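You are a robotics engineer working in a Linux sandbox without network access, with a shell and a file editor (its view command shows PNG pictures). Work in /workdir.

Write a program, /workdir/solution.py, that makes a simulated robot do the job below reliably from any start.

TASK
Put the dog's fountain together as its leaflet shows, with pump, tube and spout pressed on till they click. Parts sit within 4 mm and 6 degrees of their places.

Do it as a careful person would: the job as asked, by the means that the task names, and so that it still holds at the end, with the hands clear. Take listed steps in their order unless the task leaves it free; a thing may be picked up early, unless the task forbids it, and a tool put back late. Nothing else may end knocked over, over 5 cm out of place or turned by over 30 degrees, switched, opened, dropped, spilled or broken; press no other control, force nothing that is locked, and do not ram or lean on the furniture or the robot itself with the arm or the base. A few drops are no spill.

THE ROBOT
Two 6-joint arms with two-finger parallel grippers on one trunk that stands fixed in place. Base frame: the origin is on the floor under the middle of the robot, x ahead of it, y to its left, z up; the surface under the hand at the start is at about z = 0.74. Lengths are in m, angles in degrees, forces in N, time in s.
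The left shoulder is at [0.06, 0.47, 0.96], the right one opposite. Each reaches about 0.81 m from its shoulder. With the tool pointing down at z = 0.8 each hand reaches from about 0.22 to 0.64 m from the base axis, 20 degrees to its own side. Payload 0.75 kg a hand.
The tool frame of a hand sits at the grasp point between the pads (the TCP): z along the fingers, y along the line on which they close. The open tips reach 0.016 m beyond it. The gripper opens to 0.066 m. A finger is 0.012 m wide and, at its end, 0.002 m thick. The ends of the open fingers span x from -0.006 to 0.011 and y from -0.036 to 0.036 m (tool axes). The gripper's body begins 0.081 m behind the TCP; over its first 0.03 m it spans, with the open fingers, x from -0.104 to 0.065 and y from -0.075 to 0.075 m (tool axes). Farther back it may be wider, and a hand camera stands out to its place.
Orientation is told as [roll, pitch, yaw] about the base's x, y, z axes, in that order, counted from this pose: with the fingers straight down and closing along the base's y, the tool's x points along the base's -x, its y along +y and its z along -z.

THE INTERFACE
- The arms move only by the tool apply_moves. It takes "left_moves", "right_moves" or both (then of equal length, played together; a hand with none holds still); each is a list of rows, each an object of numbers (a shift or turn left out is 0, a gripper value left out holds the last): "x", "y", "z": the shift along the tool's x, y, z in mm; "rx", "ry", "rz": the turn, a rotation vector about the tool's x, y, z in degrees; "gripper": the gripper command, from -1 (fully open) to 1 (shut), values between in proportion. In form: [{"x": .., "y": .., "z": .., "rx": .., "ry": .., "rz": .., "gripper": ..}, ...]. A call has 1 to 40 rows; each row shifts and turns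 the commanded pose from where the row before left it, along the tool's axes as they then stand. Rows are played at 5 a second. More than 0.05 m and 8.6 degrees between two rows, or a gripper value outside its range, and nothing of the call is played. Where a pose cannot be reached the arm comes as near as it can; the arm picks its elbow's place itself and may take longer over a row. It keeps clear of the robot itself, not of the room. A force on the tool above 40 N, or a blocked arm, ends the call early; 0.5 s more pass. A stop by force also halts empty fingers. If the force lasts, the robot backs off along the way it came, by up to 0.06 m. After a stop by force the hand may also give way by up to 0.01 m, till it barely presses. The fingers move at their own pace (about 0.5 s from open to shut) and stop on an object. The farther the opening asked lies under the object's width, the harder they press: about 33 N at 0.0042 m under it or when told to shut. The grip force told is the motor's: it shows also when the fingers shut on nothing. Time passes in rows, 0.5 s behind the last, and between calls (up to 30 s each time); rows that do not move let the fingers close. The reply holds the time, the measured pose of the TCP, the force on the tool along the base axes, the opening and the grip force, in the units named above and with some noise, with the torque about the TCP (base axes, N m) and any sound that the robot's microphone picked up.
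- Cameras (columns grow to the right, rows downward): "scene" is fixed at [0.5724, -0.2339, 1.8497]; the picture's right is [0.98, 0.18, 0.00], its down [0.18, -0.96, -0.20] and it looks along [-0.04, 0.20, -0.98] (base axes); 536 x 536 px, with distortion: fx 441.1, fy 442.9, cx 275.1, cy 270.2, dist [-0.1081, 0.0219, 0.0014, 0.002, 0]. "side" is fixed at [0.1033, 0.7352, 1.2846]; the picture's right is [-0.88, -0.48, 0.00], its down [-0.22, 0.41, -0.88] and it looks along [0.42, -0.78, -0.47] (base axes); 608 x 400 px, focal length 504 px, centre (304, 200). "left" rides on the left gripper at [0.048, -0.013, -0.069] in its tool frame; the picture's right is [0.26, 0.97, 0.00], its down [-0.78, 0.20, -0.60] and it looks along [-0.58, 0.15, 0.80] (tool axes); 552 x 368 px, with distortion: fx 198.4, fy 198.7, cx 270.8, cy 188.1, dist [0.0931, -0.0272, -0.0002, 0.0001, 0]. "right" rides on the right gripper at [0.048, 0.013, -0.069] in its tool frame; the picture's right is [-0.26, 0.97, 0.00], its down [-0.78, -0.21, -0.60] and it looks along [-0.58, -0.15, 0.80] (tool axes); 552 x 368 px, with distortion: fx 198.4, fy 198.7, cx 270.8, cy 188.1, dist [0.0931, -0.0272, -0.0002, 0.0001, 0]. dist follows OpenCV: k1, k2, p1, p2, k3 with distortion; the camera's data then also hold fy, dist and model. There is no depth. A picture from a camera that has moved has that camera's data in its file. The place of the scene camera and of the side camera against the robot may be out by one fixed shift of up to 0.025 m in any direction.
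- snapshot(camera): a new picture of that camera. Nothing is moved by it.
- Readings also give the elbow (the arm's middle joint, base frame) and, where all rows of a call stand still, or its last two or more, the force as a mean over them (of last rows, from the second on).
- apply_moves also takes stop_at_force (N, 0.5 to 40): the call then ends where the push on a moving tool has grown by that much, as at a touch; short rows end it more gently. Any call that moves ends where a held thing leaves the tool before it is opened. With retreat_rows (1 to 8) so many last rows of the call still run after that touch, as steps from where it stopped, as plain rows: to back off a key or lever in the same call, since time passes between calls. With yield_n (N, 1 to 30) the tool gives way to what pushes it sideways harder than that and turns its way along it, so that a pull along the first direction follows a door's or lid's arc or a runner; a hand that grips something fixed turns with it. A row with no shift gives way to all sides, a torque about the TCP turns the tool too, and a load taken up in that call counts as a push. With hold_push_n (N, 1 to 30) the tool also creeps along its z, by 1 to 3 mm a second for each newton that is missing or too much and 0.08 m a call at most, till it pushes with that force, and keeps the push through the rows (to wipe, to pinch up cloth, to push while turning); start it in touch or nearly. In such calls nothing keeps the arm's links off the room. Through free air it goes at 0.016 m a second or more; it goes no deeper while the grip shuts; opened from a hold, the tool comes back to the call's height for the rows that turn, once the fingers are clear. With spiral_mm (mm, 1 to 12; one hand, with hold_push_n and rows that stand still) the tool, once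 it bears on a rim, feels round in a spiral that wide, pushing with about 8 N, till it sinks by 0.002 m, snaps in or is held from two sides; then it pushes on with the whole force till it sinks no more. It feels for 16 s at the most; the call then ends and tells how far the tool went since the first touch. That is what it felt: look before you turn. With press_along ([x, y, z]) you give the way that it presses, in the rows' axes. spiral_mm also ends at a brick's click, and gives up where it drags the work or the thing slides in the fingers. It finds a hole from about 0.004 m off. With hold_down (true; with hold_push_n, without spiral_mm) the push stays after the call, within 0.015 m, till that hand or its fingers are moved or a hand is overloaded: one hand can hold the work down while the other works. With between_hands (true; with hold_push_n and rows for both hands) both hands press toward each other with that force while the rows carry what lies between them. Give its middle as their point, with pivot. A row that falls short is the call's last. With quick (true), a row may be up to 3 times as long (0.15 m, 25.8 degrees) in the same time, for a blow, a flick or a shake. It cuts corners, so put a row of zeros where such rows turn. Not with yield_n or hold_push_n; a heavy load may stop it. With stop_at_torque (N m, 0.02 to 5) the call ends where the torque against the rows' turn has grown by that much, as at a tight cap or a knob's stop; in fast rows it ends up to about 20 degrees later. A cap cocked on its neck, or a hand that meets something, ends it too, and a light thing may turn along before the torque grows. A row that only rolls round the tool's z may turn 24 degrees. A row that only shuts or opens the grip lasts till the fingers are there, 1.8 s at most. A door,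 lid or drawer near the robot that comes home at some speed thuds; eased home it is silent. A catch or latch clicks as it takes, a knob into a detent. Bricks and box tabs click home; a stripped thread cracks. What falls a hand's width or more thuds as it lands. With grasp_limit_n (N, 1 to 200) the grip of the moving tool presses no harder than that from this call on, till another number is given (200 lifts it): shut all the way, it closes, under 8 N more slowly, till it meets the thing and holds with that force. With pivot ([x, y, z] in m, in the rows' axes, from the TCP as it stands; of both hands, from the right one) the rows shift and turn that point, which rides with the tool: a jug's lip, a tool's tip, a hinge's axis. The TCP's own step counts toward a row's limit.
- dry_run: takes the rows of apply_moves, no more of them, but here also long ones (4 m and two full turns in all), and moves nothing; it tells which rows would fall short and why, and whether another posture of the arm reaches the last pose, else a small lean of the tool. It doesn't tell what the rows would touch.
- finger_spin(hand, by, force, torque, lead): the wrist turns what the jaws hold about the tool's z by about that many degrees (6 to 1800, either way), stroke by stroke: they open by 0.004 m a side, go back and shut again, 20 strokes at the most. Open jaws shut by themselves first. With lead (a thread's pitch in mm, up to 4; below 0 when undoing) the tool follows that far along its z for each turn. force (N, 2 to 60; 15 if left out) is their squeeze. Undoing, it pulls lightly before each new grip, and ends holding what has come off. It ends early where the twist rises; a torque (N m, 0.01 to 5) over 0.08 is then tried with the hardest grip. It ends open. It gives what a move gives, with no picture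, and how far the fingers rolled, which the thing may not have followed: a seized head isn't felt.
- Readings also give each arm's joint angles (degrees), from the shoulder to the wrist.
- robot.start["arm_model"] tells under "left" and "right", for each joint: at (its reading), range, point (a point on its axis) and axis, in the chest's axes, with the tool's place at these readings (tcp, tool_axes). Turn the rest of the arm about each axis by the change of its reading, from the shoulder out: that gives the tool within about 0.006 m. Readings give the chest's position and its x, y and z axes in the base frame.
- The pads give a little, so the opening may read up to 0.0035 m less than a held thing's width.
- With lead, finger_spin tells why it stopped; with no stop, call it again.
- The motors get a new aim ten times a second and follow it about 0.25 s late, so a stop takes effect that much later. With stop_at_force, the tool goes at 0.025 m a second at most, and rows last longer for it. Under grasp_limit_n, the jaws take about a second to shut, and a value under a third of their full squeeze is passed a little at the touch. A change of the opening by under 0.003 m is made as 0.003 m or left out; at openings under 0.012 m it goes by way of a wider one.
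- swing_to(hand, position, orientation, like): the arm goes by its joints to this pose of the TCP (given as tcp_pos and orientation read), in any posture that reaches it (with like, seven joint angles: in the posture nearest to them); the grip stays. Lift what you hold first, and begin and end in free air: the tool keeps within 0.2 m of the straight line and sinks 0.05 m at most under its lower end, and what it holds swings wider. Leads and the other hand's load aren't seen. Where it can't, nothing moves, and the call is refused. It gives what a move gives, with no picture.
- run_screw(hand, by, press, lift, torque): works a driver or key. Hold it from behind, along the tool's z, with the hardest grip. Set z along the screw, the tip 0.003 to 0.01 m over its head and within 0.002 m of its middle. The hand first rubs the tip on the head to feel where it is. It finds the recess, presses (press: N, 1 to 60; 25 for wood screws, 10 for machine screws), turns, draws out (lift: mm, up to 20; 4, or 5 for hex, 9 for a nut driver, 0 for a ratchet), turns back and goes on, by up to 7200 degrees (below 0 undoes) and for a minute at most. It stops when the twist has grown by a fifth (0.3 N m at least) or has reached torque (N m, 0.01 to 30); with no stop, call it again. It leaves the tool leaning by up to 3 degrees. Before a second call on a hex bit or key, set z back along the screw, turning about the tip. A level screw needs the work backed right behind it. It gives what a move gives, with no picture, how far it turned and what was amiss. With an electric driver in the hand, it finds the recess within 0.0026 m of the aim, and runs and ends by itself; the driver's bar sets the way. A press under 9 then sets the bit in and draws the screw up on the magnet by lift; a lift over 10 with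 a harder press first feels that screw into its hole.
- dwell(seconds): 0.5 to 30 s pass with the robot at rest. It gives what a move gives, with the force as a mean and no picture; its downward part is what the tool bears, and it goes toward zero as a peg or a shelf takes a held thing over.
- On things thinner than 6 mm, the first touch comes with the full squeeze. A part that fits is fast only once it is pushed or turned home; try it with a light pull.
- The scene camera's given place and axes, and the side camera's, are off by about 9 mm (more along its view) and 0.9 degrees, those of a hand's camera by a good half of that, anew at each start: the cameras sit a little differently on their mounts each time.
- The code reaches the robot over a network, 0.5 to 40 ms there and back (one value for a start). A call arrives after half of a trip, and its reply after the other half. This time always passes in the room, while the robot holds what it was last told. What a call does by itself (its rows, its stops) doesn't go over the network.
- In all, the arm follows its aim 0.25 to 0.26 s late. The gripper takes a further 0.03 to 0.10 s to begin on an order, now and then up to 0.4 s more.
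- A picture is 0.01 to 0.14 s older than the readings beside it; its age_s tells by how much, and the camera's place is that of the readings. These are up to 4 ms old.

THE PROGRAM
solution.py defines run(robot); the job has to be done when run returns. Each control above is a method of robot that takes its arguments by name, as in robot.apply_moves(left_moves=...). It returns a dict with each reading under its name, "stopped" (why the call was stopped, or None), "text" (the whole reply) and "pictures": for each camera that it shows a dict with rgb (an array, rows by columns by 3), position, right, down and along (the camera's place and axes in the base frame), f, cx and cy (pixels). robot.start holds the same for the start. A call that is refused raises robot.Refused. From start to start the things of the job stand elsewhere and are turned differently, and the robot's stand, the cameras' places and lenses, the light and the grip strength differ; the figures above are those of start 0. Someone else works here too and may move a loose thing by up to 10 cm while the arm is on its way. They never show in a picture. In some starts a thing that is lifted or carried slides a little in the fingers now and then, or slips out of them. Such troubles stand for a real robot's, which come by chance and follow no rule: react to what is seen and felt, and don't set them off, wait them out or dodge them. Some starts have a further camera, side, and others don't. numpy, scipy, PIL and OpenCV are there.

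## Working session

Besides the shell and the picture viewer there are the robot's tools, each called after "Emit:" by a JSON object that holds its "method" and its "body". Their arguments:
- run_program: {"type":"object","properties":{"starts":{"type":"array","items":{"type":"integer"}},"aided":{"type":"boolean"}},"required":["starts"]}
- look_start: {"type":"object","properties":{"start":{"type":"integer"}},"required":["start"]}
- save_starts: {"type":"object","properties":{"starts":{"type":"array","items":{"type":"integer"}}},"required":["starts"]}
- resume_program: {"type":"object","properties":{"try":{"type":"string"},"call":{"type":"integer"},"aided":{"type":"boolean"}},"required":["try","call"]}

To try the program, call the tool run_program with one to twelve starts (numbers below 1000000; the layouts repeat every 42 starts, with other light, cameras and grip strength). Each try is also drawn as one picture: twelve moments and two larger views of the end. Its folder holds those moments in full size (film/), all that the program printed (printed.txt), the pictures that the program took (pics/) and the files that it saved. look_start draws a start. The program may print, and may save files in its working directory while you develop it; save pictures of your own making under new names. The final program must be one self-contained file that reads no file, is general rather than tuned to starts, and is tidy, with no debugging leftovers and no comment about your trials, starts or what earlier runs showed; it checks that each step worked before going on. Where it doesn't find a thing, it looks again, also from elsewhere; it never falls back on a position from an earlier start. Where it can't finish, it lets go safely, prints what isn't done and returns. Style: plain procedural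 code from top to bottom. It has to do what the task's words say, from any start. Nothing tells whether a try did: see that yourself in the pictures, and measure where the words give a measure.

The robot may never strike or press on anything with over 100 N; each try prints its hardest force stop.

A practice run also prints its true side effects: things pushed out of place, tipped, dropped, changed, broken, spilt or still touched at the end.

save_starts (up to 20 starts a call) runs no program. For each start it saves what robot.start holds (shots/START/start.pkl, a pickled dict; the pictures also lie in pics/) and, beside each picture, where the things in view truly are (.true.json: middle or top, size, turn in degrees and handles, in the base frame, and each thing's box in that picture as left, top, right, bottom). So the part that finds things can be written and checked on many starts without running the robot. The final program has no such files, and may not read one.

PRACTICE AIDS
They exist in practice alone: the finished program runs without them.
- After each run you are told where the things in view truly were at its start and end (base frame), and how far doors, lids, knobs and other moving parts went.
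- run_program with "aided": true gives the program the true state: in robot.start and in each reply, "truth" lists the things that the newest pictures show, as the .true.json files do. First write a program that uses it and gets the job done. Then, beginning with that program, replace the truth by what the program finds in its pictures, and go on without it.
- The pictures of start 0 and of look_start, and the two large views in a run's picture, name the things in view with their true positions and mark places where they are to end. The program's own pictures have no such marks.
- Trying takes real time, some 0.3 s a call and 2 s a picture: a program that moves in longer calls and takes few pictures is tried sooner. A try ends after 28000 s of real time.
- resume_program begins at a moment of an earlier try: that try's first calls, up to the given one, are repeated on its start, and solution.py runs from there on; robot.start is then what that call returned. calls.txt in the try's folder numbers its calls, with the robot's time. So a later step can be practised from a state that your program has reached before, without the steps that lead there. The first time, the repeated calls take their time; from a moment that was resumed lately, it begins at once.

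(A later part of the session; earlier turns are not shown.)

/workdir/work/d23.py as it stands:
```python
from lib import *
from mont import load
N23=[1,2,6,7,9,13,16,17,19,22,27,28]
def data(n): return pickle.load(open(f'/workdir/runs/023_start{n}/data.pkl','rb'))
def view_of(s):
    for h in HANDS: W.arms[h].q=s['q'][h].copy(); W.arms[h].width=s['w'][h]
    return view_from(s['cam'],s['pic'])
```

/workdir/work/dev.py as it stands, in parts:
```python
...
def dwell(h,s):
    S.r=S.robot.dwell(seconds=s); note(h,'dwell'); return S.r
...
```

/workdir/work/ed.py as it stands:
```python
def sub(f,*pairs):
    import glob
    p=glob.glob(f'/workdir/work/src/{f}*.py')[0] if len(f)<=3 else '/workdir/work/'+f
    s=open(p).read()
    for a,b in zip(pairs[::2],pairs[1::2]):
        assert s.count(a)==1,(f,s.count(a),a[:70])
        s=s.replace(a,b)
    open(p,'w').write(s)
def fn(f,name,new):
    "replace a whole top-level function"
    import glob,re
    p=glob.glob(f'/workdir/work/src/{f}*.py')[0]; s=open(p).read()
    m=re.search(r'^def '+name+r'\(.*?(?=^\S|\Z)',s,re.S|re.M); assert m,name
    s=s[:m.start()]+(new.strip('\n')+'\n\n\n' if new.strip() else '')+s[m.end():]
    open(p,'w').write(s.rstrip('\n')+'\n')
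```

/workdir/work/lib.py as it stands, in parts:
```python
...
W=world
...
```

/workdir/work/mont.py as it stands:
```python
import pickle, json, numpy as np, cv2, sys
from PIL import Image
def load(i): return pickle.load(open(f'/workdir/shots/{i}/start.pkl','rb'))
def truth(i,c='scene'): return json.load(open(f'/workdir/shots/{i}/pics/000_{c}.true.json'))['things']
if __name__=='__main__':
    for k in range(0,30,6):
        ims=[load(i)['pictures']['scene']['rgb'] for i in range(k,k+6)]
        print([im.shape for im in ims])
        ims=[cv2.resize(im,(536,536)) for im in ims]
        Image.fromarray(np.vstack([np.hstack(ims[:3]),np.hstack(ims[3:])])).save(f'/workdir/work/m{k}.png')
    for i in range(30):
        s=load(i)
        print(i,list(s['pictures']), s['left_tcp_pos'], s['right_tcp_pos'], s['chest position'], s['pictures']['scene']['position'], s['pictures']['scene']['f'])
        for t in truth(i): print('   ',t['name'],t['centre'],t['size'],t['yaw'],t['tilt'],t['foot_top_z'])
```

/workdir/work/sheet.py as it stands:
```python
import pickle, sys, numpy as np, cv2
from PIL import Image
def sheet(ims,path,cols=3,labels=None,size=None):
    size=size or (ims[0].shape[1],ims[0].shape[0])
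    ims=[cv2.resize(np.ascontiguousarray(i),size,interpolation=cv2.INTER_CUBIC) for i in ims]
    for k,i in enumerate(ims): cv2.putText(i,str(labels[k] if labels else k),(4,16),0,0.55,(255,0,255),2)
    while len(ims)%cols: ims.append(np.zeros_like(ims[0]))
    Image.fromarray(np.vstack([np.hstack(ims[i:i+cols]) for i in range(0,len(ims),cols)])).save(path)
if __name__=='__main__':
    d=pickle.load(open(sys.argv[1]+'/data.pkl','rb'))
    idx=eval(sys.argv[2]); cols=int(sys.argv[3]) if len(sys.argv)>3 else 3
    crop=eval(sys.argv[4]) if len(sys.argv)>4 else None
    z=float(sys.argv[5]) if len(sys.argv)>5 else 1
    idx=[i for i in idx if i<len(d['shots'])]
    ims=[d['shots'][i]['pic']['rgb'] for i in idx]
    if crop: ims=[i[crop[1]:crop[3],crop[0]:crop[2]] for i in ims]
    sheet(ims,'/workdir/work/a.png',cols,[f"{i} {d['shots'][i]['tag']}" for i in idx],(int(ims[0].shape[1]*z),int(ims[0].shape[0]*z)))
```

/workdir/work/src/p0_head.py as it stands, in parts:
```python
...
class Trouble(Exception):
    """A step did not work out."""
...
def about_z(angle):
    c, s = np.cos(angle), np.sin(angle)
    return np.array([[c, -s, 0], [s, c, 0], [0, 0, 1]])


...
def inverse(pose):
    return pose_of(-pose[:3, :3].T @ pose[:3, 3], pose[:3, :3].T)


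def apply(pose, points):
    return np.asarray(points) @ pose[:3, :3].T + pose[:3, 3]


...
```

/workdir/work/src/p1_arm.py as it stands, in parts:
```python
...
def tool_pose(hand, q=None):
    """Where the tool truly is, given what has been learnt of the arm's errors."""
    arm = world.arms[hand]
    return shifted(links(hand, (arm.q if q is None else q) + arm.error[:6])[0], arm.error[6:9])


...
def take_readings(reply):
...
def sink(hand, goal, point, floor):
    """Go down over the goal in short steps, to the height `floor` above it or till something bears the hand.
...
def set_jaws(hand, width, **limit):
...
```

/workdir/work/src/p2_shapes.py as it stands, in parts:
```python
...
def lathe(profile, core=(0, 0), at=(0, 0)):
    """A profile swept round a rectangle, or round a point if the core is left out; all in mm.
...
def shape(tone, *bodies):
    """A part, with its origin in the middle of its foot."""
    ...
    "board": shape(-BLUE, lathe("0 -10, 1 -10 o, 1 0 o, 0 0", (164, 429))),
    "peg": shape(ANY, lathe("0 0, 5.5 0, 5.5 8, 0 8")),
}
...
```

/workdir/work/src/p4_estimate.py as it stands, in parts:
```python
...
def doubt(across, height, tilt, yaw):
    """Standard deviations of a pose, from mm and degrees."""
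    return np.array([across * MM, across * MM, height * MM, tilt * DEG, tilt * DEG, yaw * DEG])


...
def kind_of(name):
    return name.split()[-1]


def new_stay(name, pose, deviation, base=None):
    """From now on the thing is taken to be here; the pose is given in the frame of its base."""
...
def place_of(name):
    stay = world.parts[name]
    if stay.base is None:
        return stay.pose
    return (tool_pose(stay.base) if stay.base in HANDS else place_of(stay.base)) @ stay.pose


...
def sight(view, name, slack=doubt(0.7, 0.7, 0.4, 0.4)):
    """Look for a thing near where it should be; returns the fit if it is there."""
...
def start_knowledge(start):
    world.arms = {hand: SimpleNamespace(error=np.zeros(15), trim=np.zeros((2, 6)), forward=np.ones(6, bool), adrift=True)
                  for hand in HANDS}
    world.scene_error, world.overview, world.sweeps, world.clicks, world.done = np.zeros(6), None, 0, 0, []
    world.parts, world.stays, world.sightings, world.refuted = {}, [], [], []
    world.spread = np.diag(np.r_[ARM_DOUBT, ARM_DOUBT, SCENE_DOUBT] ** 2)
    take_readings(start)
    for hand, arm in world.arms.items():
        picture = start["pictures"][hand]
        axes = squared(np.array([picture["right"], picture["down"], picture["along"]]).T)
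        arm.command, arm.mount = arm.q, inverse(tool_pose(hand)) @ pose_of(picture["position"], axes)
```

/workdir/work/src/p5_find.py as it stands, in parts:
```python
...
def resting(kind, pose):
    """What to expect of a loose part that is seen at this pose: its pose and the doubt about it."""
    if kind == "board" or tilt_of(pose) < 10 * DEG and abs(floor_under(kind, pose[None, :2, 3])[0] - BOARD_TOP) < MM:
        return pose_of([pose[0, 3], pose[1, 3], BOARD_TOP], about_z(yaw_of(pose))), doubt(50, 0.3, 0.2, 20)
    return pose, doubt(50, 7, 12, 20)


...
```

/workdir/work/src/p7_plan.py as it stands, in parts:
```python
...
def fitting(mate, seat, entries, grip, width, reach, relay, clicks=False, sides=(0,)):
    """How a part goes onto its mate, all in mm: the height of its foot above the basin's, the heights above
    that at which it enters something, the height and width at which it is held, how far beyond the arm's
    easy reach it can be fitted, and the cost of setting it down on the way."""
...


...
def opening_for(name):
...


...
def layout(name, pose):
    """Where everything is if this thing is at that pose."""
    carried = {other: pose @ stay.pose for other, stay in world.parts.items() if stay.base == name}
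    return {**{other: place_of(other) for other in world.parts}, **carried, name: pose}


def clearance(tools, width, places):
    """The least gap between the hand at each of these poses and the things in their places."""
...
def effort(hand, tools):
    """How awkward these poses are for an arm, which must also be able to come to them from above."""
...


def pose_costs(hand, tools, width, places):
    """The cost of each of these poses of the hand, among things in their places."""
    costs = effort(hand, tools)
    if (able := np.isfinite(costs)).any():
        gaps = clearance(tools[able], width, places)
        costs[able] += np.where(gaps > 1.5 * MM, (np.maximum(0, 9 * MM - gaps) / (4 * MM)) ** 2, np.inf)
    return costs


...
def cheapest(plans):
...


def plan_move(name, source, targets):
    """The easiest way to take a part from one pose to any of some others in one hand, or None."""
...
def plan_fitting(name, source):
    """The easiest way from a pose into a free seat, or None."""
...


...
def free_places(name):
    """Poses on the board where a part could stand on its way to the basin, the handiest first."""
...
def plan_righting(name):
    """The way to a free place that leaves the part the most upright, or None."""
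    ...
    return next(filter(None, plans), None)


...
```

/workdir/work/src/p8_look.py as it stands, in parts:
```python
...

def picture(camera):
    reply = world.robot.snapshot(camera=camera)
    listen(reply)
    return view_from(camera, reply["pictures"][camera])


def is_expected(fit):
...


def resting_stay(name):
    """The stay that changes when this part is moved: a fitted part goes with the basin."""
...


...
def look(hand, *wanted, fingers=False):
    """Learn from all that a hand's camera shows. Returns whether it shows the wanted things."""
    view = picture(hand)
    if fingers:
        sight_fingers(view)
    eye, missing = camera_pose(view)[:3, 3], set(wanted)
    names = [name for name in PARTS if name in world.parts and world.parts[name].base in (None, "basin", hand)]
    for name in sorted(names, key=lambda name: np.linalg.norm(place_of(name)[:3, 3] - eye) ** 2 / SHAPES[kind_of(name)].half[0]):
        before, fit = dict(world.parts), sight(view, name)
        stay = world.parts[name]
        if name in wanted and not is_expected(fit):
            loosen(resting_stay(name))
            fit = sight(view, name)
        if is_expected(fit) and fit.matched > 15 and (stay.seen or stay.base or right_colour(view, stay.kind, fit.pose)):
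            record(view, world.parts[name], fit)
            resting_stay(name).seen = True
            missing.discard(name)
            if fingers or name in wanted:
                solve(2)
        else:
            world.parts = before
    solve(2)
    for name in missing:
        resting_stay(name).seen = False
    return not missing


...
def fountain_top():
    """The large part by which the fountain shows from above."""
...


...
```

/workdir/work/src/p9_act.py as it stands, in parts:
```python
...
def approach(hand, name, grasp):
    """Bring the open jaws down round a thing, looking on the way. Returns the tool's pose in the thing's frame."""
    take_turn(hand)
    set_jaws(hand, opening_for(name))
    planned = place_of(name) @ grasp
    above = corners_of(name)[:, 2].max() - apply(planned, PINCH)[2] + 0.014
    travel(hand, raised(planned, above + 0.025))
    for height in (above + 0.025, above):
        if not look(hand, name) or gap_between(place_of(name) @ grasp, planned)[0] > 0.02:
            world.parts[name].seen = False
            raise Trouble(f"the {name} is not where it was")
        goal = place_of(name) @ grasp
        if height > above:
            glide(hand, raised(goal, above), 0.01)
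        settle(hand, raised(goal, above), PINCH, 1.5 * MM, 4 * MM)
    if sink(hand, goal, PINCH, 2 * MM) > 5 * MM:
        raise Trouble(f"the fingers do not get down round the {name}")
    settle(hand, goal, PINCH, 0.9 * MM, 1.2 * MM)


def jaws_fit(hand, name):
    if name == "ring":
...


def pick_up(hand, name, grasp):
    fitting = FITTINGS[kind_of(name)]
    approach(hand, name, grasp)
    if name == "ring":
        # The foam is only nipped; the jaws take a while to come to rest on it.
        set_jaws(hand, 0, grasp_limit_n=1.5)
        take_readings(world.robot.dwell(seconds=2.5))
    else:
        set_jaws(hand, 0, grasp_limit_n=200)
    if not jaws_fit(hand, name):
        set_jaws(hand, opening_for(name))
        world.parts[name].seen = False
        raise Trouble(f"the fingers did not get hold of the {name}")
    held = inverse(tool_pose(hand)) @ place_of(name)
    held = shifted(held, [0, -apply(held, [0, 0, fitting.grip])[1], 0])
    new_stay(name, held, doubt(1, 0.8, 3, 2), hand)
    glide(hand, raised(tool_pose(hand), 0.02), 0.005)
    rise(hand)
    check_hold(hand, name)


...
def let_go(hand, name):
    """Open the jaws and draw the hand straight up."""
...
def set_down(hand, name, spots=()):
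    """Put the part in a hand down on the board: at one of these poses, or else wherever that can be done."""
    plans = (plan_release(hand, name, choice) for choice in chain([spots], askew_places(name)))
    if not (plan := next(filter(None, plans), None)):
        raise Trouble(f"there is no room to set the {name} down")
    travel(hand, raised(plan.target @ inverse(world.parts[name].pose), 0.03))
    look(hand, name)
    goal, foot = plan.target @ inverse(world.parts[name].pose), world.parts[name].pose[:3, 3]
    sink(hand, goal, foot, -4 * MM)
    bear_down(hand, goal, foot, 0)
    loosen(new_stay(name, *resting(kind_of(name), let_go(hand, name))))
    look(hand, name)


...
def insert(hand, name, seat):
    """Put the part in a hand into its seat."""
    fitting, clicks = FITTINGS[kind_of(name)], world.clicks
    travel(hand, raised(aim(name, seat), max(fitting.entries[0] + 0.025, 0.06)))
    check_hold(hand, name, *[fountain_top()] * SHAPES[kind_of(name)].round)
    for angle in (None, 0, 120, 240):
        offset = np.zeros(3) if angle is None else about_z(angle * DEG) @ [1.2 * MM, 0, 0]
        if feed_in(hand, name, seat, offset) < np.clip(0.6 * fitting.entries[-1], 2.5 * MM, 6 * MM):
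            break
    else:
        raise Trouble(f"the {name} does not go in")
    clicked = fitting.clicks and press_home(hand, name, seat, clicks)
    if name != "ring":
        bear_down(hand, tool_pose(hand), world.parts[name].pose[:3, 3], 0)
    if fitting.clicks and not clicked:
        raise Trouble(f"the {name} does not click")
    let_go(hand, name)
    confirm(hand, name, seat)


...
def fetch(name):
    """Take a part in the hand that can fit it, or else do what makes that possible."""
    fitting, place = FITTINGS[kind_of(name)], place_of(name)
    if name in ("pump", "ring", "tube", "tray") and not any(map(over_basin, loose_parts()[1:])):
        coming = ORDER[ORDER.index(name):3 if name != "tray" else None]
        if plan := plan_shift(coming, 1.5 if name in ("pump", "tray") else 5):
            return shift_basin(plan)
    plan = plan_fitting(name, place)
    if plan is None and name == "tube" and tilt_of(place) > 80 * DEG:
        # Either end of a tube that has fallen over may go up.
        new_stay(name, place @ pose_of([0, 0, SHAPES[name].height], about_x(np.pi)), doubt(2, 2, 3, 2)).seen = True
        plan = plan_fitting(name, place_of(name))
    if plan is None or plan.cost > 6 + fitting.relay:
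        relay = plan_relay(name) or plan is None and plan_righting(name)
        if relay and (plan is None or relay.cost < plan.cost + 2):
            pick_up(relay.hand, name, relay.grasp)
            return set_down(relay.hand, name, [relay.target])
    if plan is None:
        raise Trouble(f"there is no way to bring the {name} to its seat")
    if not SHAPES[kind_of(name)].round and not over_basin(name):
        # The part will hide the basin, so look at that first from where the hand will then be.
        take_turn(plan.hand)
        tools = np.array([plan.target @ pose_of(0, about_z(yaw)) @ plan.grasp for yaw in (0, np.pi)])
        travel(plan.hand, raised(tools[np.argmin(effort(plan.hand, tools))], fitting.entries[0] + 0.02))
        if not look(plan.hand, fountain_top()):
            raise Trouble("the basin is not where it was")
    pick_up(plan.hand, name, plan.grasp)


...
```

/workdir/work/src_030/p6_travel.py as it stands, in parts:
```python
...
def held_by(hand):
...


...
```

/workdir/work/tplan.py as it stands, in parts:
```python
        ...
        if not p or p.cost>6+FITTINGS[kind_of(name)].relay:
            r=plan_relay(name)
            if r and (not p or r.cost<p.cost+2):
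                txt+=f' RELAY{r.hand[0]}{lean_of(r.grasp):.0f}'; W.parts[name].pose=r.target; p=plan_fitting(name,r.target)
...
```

View /workdir/work/a.png

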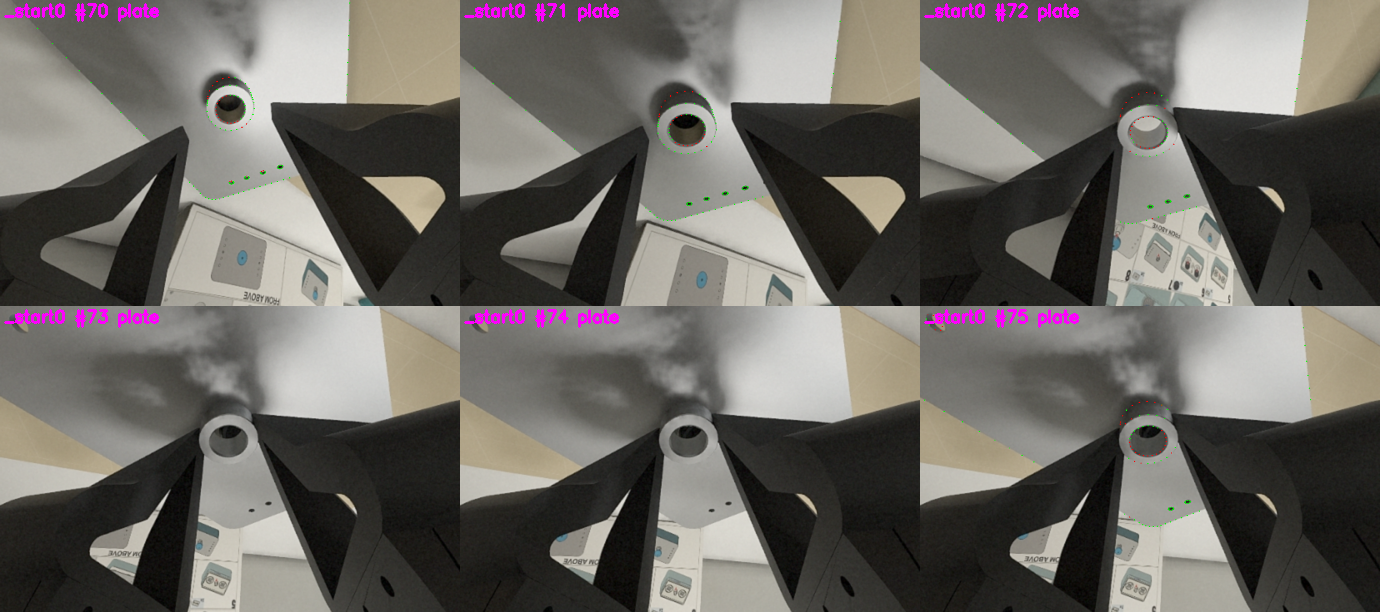

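```bash
cd /workdir/work; cat > e.py <<'EOF'
from ed import *
sub('p8','''def picture(camera):
    reply''','''def picture(camera):
    """Pictures lag behind the readings, so the arms come to rest first."""
    take_readings(world.robot.dwell(seconds=0.5))
    reply''')
fn('p8','loosen','''
def loosen(stay, deviation):
    """Allow for a thing having shifted by about so much since it was last seen."""
    pose = stay.pose
    if stay.base is None:
        pose, at_rest = resting(stay.kind, pose)
        deviation = np.r_[deviation[:2], at_rest[2:5], deviation[5]]
    loosened = new_stay(stay.name, pose, deviation, stay.base)
    loosened.seen = stay.seen
    return loosened
''')
sub('p8','''        before, fit = dict(world.parts), sight(view, name)
        stay = world.parts[name]
        if name in wanted and not is_expected(fit):
            loosen(resting_stay(name))
            fit = sight(view, name)
''','''        before, fit = dict(world.parts), sight(view, name)
        stay, mover = world.parts[name], resting_stay(name)
        for deviation in (SHIFTS if mover.base is None else SLIPS) if name in wanted else ():
            if not is_expected(fit):
                loosen(mover, deviation)
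                fit = sight(view, name)
''','''def picture(camera):''','''SHIFTS = [doubt(8, 1, 1, 4)]                          # how a loose part may have moved unseen
SLIPS = [doubt(1, 1, 1, 11), doubt(2, 3, 9, 3), doubt(4, 8, 12, 5)]   # and one in a hand or on the basin


def picture(camera):''')
sub('p9','''    loosen(new_stay(name, *resting(kind_of(name), let_go(hand, name))))
''','''    loosen(new_stay(name, let_go(hand, name), SHIFTS[0]), SHIFTS[0])
''',
'''    check_hold(hand, name, *[fountain_top()] * SHAPES[kind_of(name)].round)
    for angle in (None, 0, 120, 240):
        offset = np.zeros(3) if angle is None else about_z(angle * DEG) @ [1.2 * MM, 0, 0]
''','''    if SHAPES[kind_of(name)].round:
        look_at_fountain(hand)
    for step in range(8):
        offset = about_z(step * 137 * DEG) @ [np.sqrt(step) * MM, 0, 0]
''',
'''        if not look(plan.hand, fountain_top()):
            raise Trouble("the basin is not where it was")
''','''        look_at_fountain(plan.hand)
''',
'''            check_hold(hand, name)
            goal, foot''','''            check_hold(hand, name)
            goal, foot''',
'''    if plan is None or plan.cost > 6 + fitting.relay:
        relay = plan_relay(name) or plan is None and plan_righting(name)
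        if relay and (plan is None or relay.cost < plan.cost + 2):
''','''    if plan is None or plan.cost > 6 + fitting.relay:
        if relay := plan_relay(name, plan.cost) if plan else plan_relay(name, np.inf) or plan_righting(name):
''',
'''    if sink(hand, goal, PINCH, 2 * MM) > 5 * MM:
        raise''','''    if sink(hand, goal, PINCH, 2 * MM) > 5 * MM:
        world.shunned.append(goal)
        raise''',
'''        set_jaws(hand, opening_for(name))
        world.parts[name].seen = False
''','''        set_jaws(hand, opening_for(name))
        world.parts[name].seen = False
        world.shunned.append(tool_pose(hand))
''')
fn('p9','check_hold','''
def check_hold(hand, name):
    """Look at the part in a hand. The jaws tell whether it is still there."""
    look(hand, name)
    if not jaws_fit(hand, name):
        raise Trouble(f"the {name} has slipped in the fingers")


def look_at_fountain(hand):
    """Take the fountain's place afresh, as this hand sees it from where it is."""
    loosen(world.parts["basin"], doubt(1.5, 1, 1, 0.7))
    look(hand, *filter(None, [held_by(hand)]), fountain_top())
    if not world.parts["basin"].seen:
        raise Trouble("the basin is not where it was")
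''')
fn('p7','plan_relay','''
def plan_relay(name, direct_cost):
    """The easiest way to a free place from which the part is then much easier to fit, or None."""
    plans = []
    for spot in free_places(name):
        if (plan := plan_move(name, place_of(name), [spot])) and (onward := plan_fitting(name, spot)):
            plan.cost += onward.cost
            if onward.cost < direct_cost - 3 and plan.cost < direct_cost + 2:
                plans.append(plan)
    return cheapest(plans)
''')
sub('p7','''    costs = effort(hand, tools)
    if (able''','''    costs = effort(hand, tools)
    for pose in world.shunned:
        likeness = np.sum(tools[..., :3, :3] * pose[:3, :3], axis=(-2, -1)) - 3
        costs += 4 * np.exp(3 * likeness) * (np.linalg.norm(tools[..., :3, 3] - pose[:3, 3], axis=-1) < 0.02)
    if (able''',
'''    return {**{other: place_of(other) for other in world.parts}, **carried, name: pose}''',
'''    places = {**{other: place_of(other) for other in world.parts}, **carried, name: pose}
    return {**places, "corners": places["basin"]}''')
sub('p2','''    "peg": shape(''','''    "corners": shape(ANY, lathe("0 0, 4 0, 4 1, 0 1", (101, 71)),      # of the basin, given a wider berth
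                     *[lathe("0 0, 4 0, 4 75, 0 75", at=(x, y)) for x in (-101, 101) for y in (-71, 71)]),
    "peg": shape(''')
sub('p4','''world.parts, world.stays, world.sightings, world.refuted = {}, [], [], []''','''world.parts, world.stays, world.sightings, world.refuted, world.shunned = {}, [], [], [], []''')
sub('tplan.py','''            r=plan_relay(name)
            if r and (not p or r.cost<p.cost+2):''','''            r=plan_relay(name,p.cost if p else np.inf)
            if r:''')
EOF
python3 e.py; cat > t.py <<'EOF'
from lib import *
def ck(r,n): vars(W).update(pickle.load(open(f'/workdir/runs/{r}/ck_{n}.pkl','rb'))); W.shunned=[]
ck('031_start4',354)
P=pickle.load(open('/workdir/runs/031_start4/plays.pkl','rb'))
for p in P:
    if p['n'] in (332,335,365,370):
        h=p['h']; T=tool_pose(h,p['q1']); print(p['n'],'gap',clearance(T[None],.066,{'corners':place_of('basin')})*1000, apply(inverse(T),apply(place_of('basin'),[[x,y,.075] for x in (-.105,.105) for y in (-.075,.075)])).ravel()*1000)
EOF
python3 t.py
```

```text
332 gap [5.7] [-278.2  -93.4  -40.9 -171.2 -198.5  -40.5 -131.1   56.4  -44.1  -24.1  -48.7  -43.7]
335 gap [5.4] [-279.6  -88.5  -42.6 -174.4 -195.4  -43.1 -129.8   58.7  -45.7  -24.7  -48.3  -46.2]
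365 gap [5.5] [-280.9  -88.2  -48.6 -176.1 -195.5  -48.4 -130.6   58.5  -50.   -25.8  -48.8  -49.8]
370 gap [5.5] [-281.1  -88.3  -54.7 -176.  -195.3  -55.7 -131.3   58.8  -53.7  -26.2  -48.2  -54.7]
```

```bash
cd /workdir/work; cat > e.py <<'EOF'
from ed import *
sub('p2','''lathe("0 0, 4 0, 4 1, 0 1", (101, 71))''','''lathe("0 0, 6 0, 6 1, 0 1", (101, 71))''','''lathe("0 0, 4 0, 4 75, 0 75", at''','''lathe("0 0, 6 0, 6 75, 0 75", at''')
EOF
python3 e.py; python3 -c "import lib"; export OMP_NUM_THREADS=1 OPENBLAS_NUM_THREADS=1; nohup nice python3 tplan.py "range(30)" > o1.txt 2>&1 &
```

```text
(no output)
```

Emit:
{"method": "run_program", "body": {"starts": [4,6,9,10,12,13,14,15,16,22], "aided": true}}

```text
start 4: the program ran to its end; ended at 650 s after 545 calls; force stops 0; side effects: none; picture: runs/032_start4/film.png
truly, at the start (base frame, m): fountain basin middle [0.558, -0.011, 0.787], turned 78.0 degrees; foam ring middle [0.342, -0.011, 0.761], turned -55.0 degrees; filter tray middle [0.596, 0.277, 0.762], turned 163.0 degrees; carbon filter middle [0.443, 0.321, 0.757], turned 97.0 degrees; carbon filter middle [0.379, 0.129, 0.757], turned -6.0 degrees; drinking plate middle [0.558, -0.301, 0.762], turned -117.0 degrees; water pump middle [0.464, 0.151, 0.77], turned -68.0 degrees; riser tube middle [0.37, -0.095, 0.788], turned -93.0 degrees; spout cap middle [0.314, -0.196, 0.763], turned 55.0 degrees; beige work board middle [0.474, -0.015, 0.749], turned -93.0 degrees
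truly, at the end (base frame, m): fountain basin middle [0.45, -0.008, 0.787], turned 108.0 degrees; foam ring middle [0.45, -0.007, 0.772], turned -35.0 degrees; filter tray middle [0.451, -0.008, 0.808], turned 109.0 degrees; carbon filter middle [0.433, 0.044, 0.807], turned 96.0 degrees; carbon filter middle [0.47, -0.062, 0.807], turned 64.0 degrees; drinking plate middle [0.45, -0.006, 0.83], turned -72.0 degrees; water pump middle [0.45, -0.008, 0.776], turned -50.0 degrees; riser tube middle [0.45, -0.008, 0.824], turned -46.0 degrees; spout cap middle [0.45, -0.008, 0.864], turned 64.0 degrees; folded blue shorts middle [0.462, 0.745, 0.764], turned -89.0 degrees; folded grey shorts middle [0.454, 0.742, 0.748], turned -91.0 degrees
The fountain is put together.

start 6: the program ran to its end; ended at 1139 s after 930 calls; force stops 0; side effects: none; picture: runs/032_start6/film.png
truly, at the start (base frame, m): fountain basin middle [0.603, -0.22, 0.787], turned -171.0 degrees; foam ring middle [0.406, -0.562, 0.761], turned 131.0 degrees; filter tray middle [0.567, 0.004, 0.762], turned -153.0 degrees; carbon filter middle [0.36, 0.054, 0.757], turned -53.0 degrees; carbon filter middle [0.336, -0.057, 0.757], turned -44.0 degrees; drinking plate middle [0.571, -0.529, 0.762], turned 108.0 degrees; water pump middle [0.34, -0.176, 0.77], turned 115.0 degrees; riser tube middle [0.369, -0.364, 0.788], turned -89.0 degrees; spout cap middle [0.326, -0.306, 0.763], turned 180.0 degrees; beige work board middle [0.469, -0.278, 0.749], turned -89.0 degrees
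truly, at the end (base frame, m): fountain basin middle [0.604, -0.219, 0.787], turned -171.0 degrees; foam ring middle [0.605, -0.219, 0.772], turned 3.0 degrees; filter tray middle [0.606, -0.218, 0.808], turned -172.0 degrees; carbon filter middle [0.662, -0.209, 0.807], turned -71.0 degrees; carbon filter middle [0.551, -0.226, 0.807], turned -43.0 degrees; drinking plate middle [0.605, -0.219, 0.83], turned -170.0 degrees; water pump middle [0.604, -0.219, 0.776], turned 85.0 degrees; riser tube middle [0.604, -0.219, 0.824], turned -81.0 degrees; spout cap middle [0.604, -0.219, 0.864], turned 169.0 degrees; folded blue shorts middle [0.462, 0.445, 0.764], turned -89.0 degrees; folded grey shorts middle [0.454, 0.442, 0.748], turned -91.0 degrees; beige work board middle [0.469, -0.278, 0.749], turned -89.0 degrees
Trouble: the ring is not in its seat.
Trouble: the right arm stopped in row 2 (right hand): the held thing left the tool; the commanded pose is now the measured one.
Trouble: the ring does not sit right.
Trouble: the right arm stopped in row 5 (right hand): the held thing left the tool; the commanded pose is now the measured one.
Trouble: the first filter does not go in.
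Trouble: the right arm stopped in row 11 (right hand): the held thing left the tool; the commanded pose is now the measured one.
Trouble: the second filter is not where it was.
The fountain is put together.

start 9: the program ran to its end; ended at 609 s after 510 calls; force stops 0; side effects: none; picture: runs/032_start9/film.png
truly, at the start (base frame, m): fountain basin middle [0.586, -0.07, 0.787], turned -146.0 degrees; foam ring middle [0.363, -0.106, 0.761], turned 3.0 degrees; filter tray middle [0.576, 0.202, 0.762], turned 151.0 degrees; carbon filter middle [0.367, 0.301, 0.757], turned -40.0 degrees; carbon filter middle [0.375, 0.092, 0.757], turned 176.0 degrees; drinking plate middle [0.538, -0.286, 0.762], turned -178.0 degrees; water pump middle [0.385, 0.025, 0.77], turned -70.0 degrees; riser tube middle [0.369, -0.162, 0.788], turned -89.0 degrees; spout cap middle [0.346, -0.214, 0.763], turned 76.0 degrees; beige work board middle [0.468, -0.075, 0.749], turned -89.0 degrees
truly, at the end (base frame, m): fountain basin middle [0.352, -0.029, 0.787], turned 174.0 degrees; foam ring middle [0.351, -0.029, 0.772], turned 30.0 degrees; filter tray middle [0.352, -0.03, 0.808], turned 173.0 degrees; carbon filter middle [0.297, -0.024, 0.807], turned -65.0 degrees; carbon filter middle [0.408, -0.037, 0.807], turned -162.0 degrees; drinking plate middle [0.353, -0.029, 0.83], turned 174.0 degrees; water pump middle [0.352, -0.029, 0.776], turned -136.0 degrees; riser tube middle [0.352, -0.029, 0.824], turned -102.0 degrees; spout cap middle [0.352, -0.029, 0.864], turned 90.0 degrees; folded blue shorts middle [0.462, 0.645, 0.764], turned -89.0 degrees; folded grey shorts middle [0.454, 0.642, 0.748], turned -91.0 degrees
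The fountain is put together.

start 10: the program ran to its end; ended at 586 s after 488 calls; force stops 0; side effects: none; picture: runs/032_start10/film.png
truly, at the start (base frame, m): fountain basin middle [0.524, -0.013, 0.787], turned -9.0 degrees; foam ring middle [0.336, -0.025, 0.761], turned 73.0 degrees; filter tray middle [0.511, 0.251, 0.762], turned 142.0 degrees; carbon filter middle [0.289, 0.338, 0.757], turned -35.0 degrees; carbon filter middle [0.33, 0.241, 0.757], turned -96.0 degrees; drinking plate middle [0.552, -0.308, 0.762], turned 60.0 degrees; water pump middle [0.304, 0.151, 0.77], turned 107.0 degrees; riser tube middle [0.321, -0.125, 0.788], turned -90.0 degrees; spout cap middle [0.383, -0.304, 0.763], turned -16.0 degrees; beige work board middle [0.421, -0.04, 0.749], turned -90.0 degrees
truly, at the end (base frame, m): fountain basin middle [0.365, 0.027, 0.787], turned -17.0 degrees; foam ring middle [0.365, 0.026, 0.772], turned 153.0 degrees; filter tray middle [0.366, 0.025, 0.808], turned 164.0 degrees; carbon filter middle [0.42, 0.009, 0.807], turned -53.0 degrees; carbon filter middle [0.313, 0.04, 0.807], turned -113.0 degrees; drinking plate middle [0.366, 0.028, 0.83], turned 163.0 degrees; water pump middle [0.365, 0.027, 0.776], turned 123.0 degrees; riser tube middle [0.365, 0.027, 0.824], turned -56.0 degrees; spout cap middle [0.365, 0.027, 0.864], turned 18.0 degrees
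Trouble: the pump is not where it was.
The fountain is put together.

start 12: the program ran to its end; ended at 766 s after 660 calls; force stops 0; side effects: none; picture: runs/032_start12/film.png
truly, at the start (base frame, m): fountain basin middle [0.594, -0.039, 0.787], turned -165.0 degrees; foam ring middle [0.389, -0.013, 0.761], turned -88.0 degrees; filter tray middle [0.598, 0.243, 0.762], turned -44.0 degrees; carbon filter middle [0.413, 0.331, 0.757], turned -12.0 degrees; carbon filter middle [0.365, 0.171, 0.757], turned -125.0 degrees; drinking plate middle [0.61, -0.272, 0.762], turned 75.0 degrees; water pump middle [0.35, 0.089, 0.77], turned 74.0 degrees; riser tube middle [0.393, -0.098, 0.788], turned -88.0 degrees; spout cap middle [0.422, -0.229, 0.763], turned -70.0 degrees; beige work board middle [0.489, -0.009, 0.749], turned -88.0 degrees
truly, at the end (base frame, m): fountain basin middle [0.417, 0.008, 0.787], turned 147.0 degrees; foam ring middle [0.416, 0.007, 0.772], turned -84.0 degrees; filter tray middle [0.416, 0.007, 0.808], turned -32.0 degrees; carbon filter middle [0.369, 0.038, 0.807], turned -23.0 degrees; carbon filter middle [0.465, -0.022, 0.807], turned -112.0 degrees; drinking plate middle [0.417, 0.007, 0.83], turned 147.0 degrees; water pump middle [0.417, 0.008, 0.776], turned 54.0 degrees; riser tube middle [0.417, 0.008, 0.824], turned -69.0 degrees; spout cap middle [0.417, 0.008, 0.864], turned -43.0 degrees; folded blue shorts middle [0.462, 0.695, 0.764], turned -89.0 degrees; folded grey shorts middle [0.454, 0.692, 0.748], turned -91.0 degrees
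Trouble: the first filter is not where it was.
Trouble: the plate does not sit right.
Trouble: the plate does not sit right.
The fountain is put together.

start 13: the program ran to its end; ended at 634 s after 528 calls; force stops 0; side effects: none; picture: runs/032_start13/film.png
truly, at the start (base frame, m): fountain basin middle [0.604, 0.053, 0.787], turned -161.0 degrees; foam ring middle [0.532, -0.105, 0.761], turned -46.0 degrees; filter tray middle [0.602, 0.305, 0.762], turned 47.0 degrees; carbon filter middle [0.397, 0.313, 0.757], turned 149.0 degrees; carbon filter middle [0.375, 0.173, 0.757], turned -149.0 degrees; drinking plate middle [0.594, -0.313, 0.762], turned -63.0 degrees; water pump middle [0.371, 0.1, 0.77], turned -90.0 degrees; riser tube middle [0.371, -0.075, 0.788], turned -90.0 degrees; spout cap middle [0.345, -0.155, 0.763], turned -84.0 degrees; beige work board middle [0.471, 0.01, 0.749], turned -90.0 degrees
truly, at the end (base frame, m): fountain basin middle [0.438, 0.009, 0.787], turned 143.0 degrees; foam ring middle [0.437, 0.01, 0.772], turned -47.0 degrees; filter tray middle [0.439, 0.009, 0.808], turned -37.0 degrees; carbon filter middle [0.484, -0.024, 0.807], turned -156.0 degrees; carbon filter middle [0.395, 0.043, 0.807], turned -125.0 degrees; drinking plate middle [0.439, 0.01, 0.83], turned -37.0 degrees; water pump middle [0.438, 0.009, 0.776], turned -137.0 degrees; riser tube middle [0.438, 0.009, 0.824], turned -90.0 degrees; spout cap middle [0.438, 0.009, 0.864], turned -71.0 degrees; folded blue shorts middle [0.462, 0.745, 0.764], turned -89.0 degrees; folded grey shorts middle [0.454, 0.742, 0.748], turned -91.0 degrees
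The fountain is put together.

start 14: the program ran to its end; ended at 551 s after 454 calls; force stops 0; side effects: none; picture: runs/032_start14/film.png
truly, at the start (base frame, m): fountain basin middle [0.521, -0.113, 0.787], turned -114.0 degrees; foam ring middle [0.319, -0.08, 0.761], turned 51.0 degrees; filter tray middle [0.525, 0.146, 0.762], turned 17.0 degrees; carbon filter middle [0.332, 0.185, 0.757], turned -20.0 degrees; carbon filter middle [0.304, 0.065, 0.757], turned -75.0 degrees; drinking plate middle [0.495, -0.4, 0.762], turned 137.0 degrees; water pump middle [0.314, -0.007, 0.77], turned -90.0 degrees; riser tube middle [0.315, -0.182, 0.788], turned -90.0 degrees; spout cap middle [0.266, -0.368, 0.763], turned -4.0 degrees; beige work board middle [0.414, -0.097, 0.749], turned -90.0 degrees
truly, at the end (base frame, m): fountain basin middle [0.364, -0.046, 0.787], turned -129.0 degrees; foam ring middle [0.364, -0.046, 0.772], turned 17.0 degrees; filter tray middle [0.364, -0.047, 0.808], turned 51.0 degrees; carbon filter middle [0.4, -0.004, 0.807], turned -48.0 degrees; carbon filter middle [0.329, -0.092, 0.807], turned -123.0 degrees; drinking plate middle [0.364, -0.045, 0.83], turned -128.0 degrees; water pump middle [0.364, -0.046, 0.776], turned -107.0 degrees; riser tube middle [0.364, -0.046, 0.824], turned -133.0 degrees; spout cap middle [0.364, -0.046, 0.864], turned 28.0 degrees; folded blue shorts middle [0.412, 0.595, 0.764], turned -89.0 degrees
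The fountain is put together.

start 15: the program ran to its end; ended at 525 s after 433 calls; force stops 0; side effects: fountain dish on the floor; picture: runs/032_start15/film.png
truly, at the start (base frame, m): fountain basin middle [0.55, 0.106, 0.787], turned -104.0 degrees; foam ring middle [0.33, 0.038, 0.761], turned -103.0 degrees; filter tray middle [0.523, 0.326, 0.762], turned 171.0 degrees; carbon filter middle [0.355, 0.375, 0.757], turned -93.0 degrees; carbon filter middle [0.304, 0.281, 0.757], turned 36.0 degrees; drinking plate middle [0.525, -0.172, 0.762], turned -29.0 degrees; water pump middle [0.323, 0.155, 0.77], turned -89.0 degrees; riser tube middle [0.325, -0.02, 0.788], turned -89.0 degrees; spout cap middle [0.318, -0.227, 0.763], turned 80.0 degrees; beige work board middle [0.424, 0.066, 0.749], turned -89.0 degrees
truly, at the end (base frame, m): fountain basin middle [0.398, 0.051, 0.787], turned -57.0 degrees; foam ring middle [0.397, 0.051, 0.772], turned -30.0 degrees; filter tray middle [0.399, 0.05, 0.808], turned 123.0 degrees; carbon filter middle [0.369, 0.096, 0.807], turned -130.0 degrees; carbon filter middle [0.429, 0.003, 0.807], turned 29.0 degrees; drinking plate middle [0.269, -0.724, 0.016], turned 162.0 degrees; water pump middle [0.398, 0.051, 0.776], turned -26.0 degrees; riser tube middle [0.398, 0.051, 0.824], turned -21.0 degrees; spout cap middle [0.318, -0.227, 0.763], turned 80.0 degrees; folded blue shorts middle [0.412, 0.795, 0.764], turned -89.0 degrees; folded grey shorts middle [0.404, 0.792, 0.748], turned -91.0 degrees
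Trouble: the ring does not sit right.
Trouble: the ring does not sit right.
Trouble: there is no room to set the plate down.
Trouble: there is no room to set the plate down.
Trouble: there is no room to set the plate down.
Trouble: there is no room to set the plate down.
Trouble: there is no room to set the plate down.
Trouble: there is no room to set the plate down.
Trouble: there is no room to set the plate down.
Trouble: there is no room to set the plate down.
Trouble: there is no room to set the plate down.
Not fitted: plate, cap.

start 16: the program ran to its end; ended at 575 s after 477 calls; force stops 0; side effects: none; picture: runs/032_start16/film.png
truly, at the start (base frame, m): fountain basin middle [0.539, 0.003, 0.787], turned 172.0 degrees; foam ring middle [0.271, 0.168, 0.76], turned 0.0 degrees; filter tray middle [0.558, 0.304, 0.762], turned -5.0 degrees; carbon filter middle [0.397, 0.357, 0.757], turned 175.0 degrees; carbon filter middle [0.523, 0.161, 0.757], turned 109.0 degrees; drinking plate middle [0.528, -0.308, 0.762], turned -104.0 degrees; water pump middle [0.363, 0.17, 0.77], turned 106.0 degrees; riser tube middle [0.334, -0.037, 0.788], turned -92.0 degrees; spout cap middle [0.374, -0.18, 0.763], turned 146.0 degrees; beige work board middle [0.436, 0.045, 0.749], turned -92.0 degrees
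truly, at the end (base frame, m): fountain basin middle [0.315, 0.08, 0.787], turned 176.0 degrees; foam ring middle [0.316, 0.08, 0.772], turned 85.0 degrees; filter tray middle [0.316, 0.079, 0.808], turned -4.0 degrees; carbon filter middle [0.26, 0.082, 0.807], turned 141.0 degrees; carbon filter middle [0.372, 0.074, 0.807], turned 96.0 degrees; drinking plate middle [0.316, 0.081, 0.83], turned -4.0 degrees; water pump middle [0.315, 0.08, 0.776], turned 112.0 degrees; riser tube middle [0.315, 0.08, 0.824], turned -32.0 degrees; spout cap middle [0.315, 0.08, 0.864], turned 167.0 degrees; folded blue shorts middle [0.412, 0.745, 0.764], turned -89.0 degrees; folded grey shorts middle [0.404, 0.742, 0.748], turned -91.0 degrees
truly, parts that move: laundry light switch turns from -7 (shut) to 7 (open) degrees: 7 at the start, 7 to 7 on the way, 7 at the end
The fountain is put together.

start 22: the program ran to its end; ended at 1979 s after 854 calls; force stops 0; side effects: none; picture: runs/032_start22/film.png
truly, at the start (base frame, m): fountain basin middle [0.582, -0.199, 0.787], turned -12.0 degrees; foam ring middle [0.388, -0.43, 0.761], turned -160.0 degrees; filter tray middle [0.592, 0.183, 0.762], turned 126.0 degrees; carbon filter middle [0.43, 0.243, 0.757], turned 62.0 degrees; carbon filter middle [0.393, 0.102, 0.757], turned -151.0 degrees; drinking plate middle [0.581, -0.43, 0.762], turned 144.0 degrees; water pump middle [0.458, -0.04, 0.77], turned 35.0 degrees; riser tube middle [0.393, -0.241, 0.788], turned -91.0 degrees; spout cap middle [0.313, -0.18, 0.758], turned 156.0 degrees; beige work board middle [0.495, -0.158, 0.749], turned -91.0 degrees
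truly, at the end (base frame, m): fountain basin middle [0.383, -0.036, 0.787], turned 1.0 degrees; foam ring middle [0.383, -0.036, 0.772], turned -124.0 degrees; filter tray middle [0.384, -0.037, 0.808], turned -179.0 degrees; carbon filter middle [0.43, 0.243, 0.757], turned 62.0 degrees; carbon filter middle [0.386, 0.508, 0.78], turned -92.0 degrees; drinking plate middle [0.581, -0.43, 0.762], turned 144.0 degrees; water pump middle [0.383, -0.036, 0.776], turned 44.0 degrees; riser tube middle [0.383, -0.036, 0.824], turned -69.0 degrees; spout cap middle [0.313, -0.18, 0.758], turned 156.0 degrees; folded blue shorts middle [0.462, 0.545, 0.764], turned -89.0 degrees; folded grey shorts middle [0.454, 0.542, 0.748], turned -91.0 degrees
Trouble: the right arm stopped in row 5 (right hand): the held thing left the tool; the commanded pose is now the measured one.
Trouble: the first filter does not go in.
Trouble: the left arm stopped in row 18 (left hand): the held thing left the tool; the commanded pose is now the measured one.
Trouble: the first filter is not in sight.
Trouble: the first filter is not in sight.
Trouble: the first filter is not in sight.
Trouble: the first filter is not in sight.
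Trouble: the first filter is not in sight.
Trouble: the first filter is not where it was.
Not fitted: first filter, second filter, plate, cap.
```

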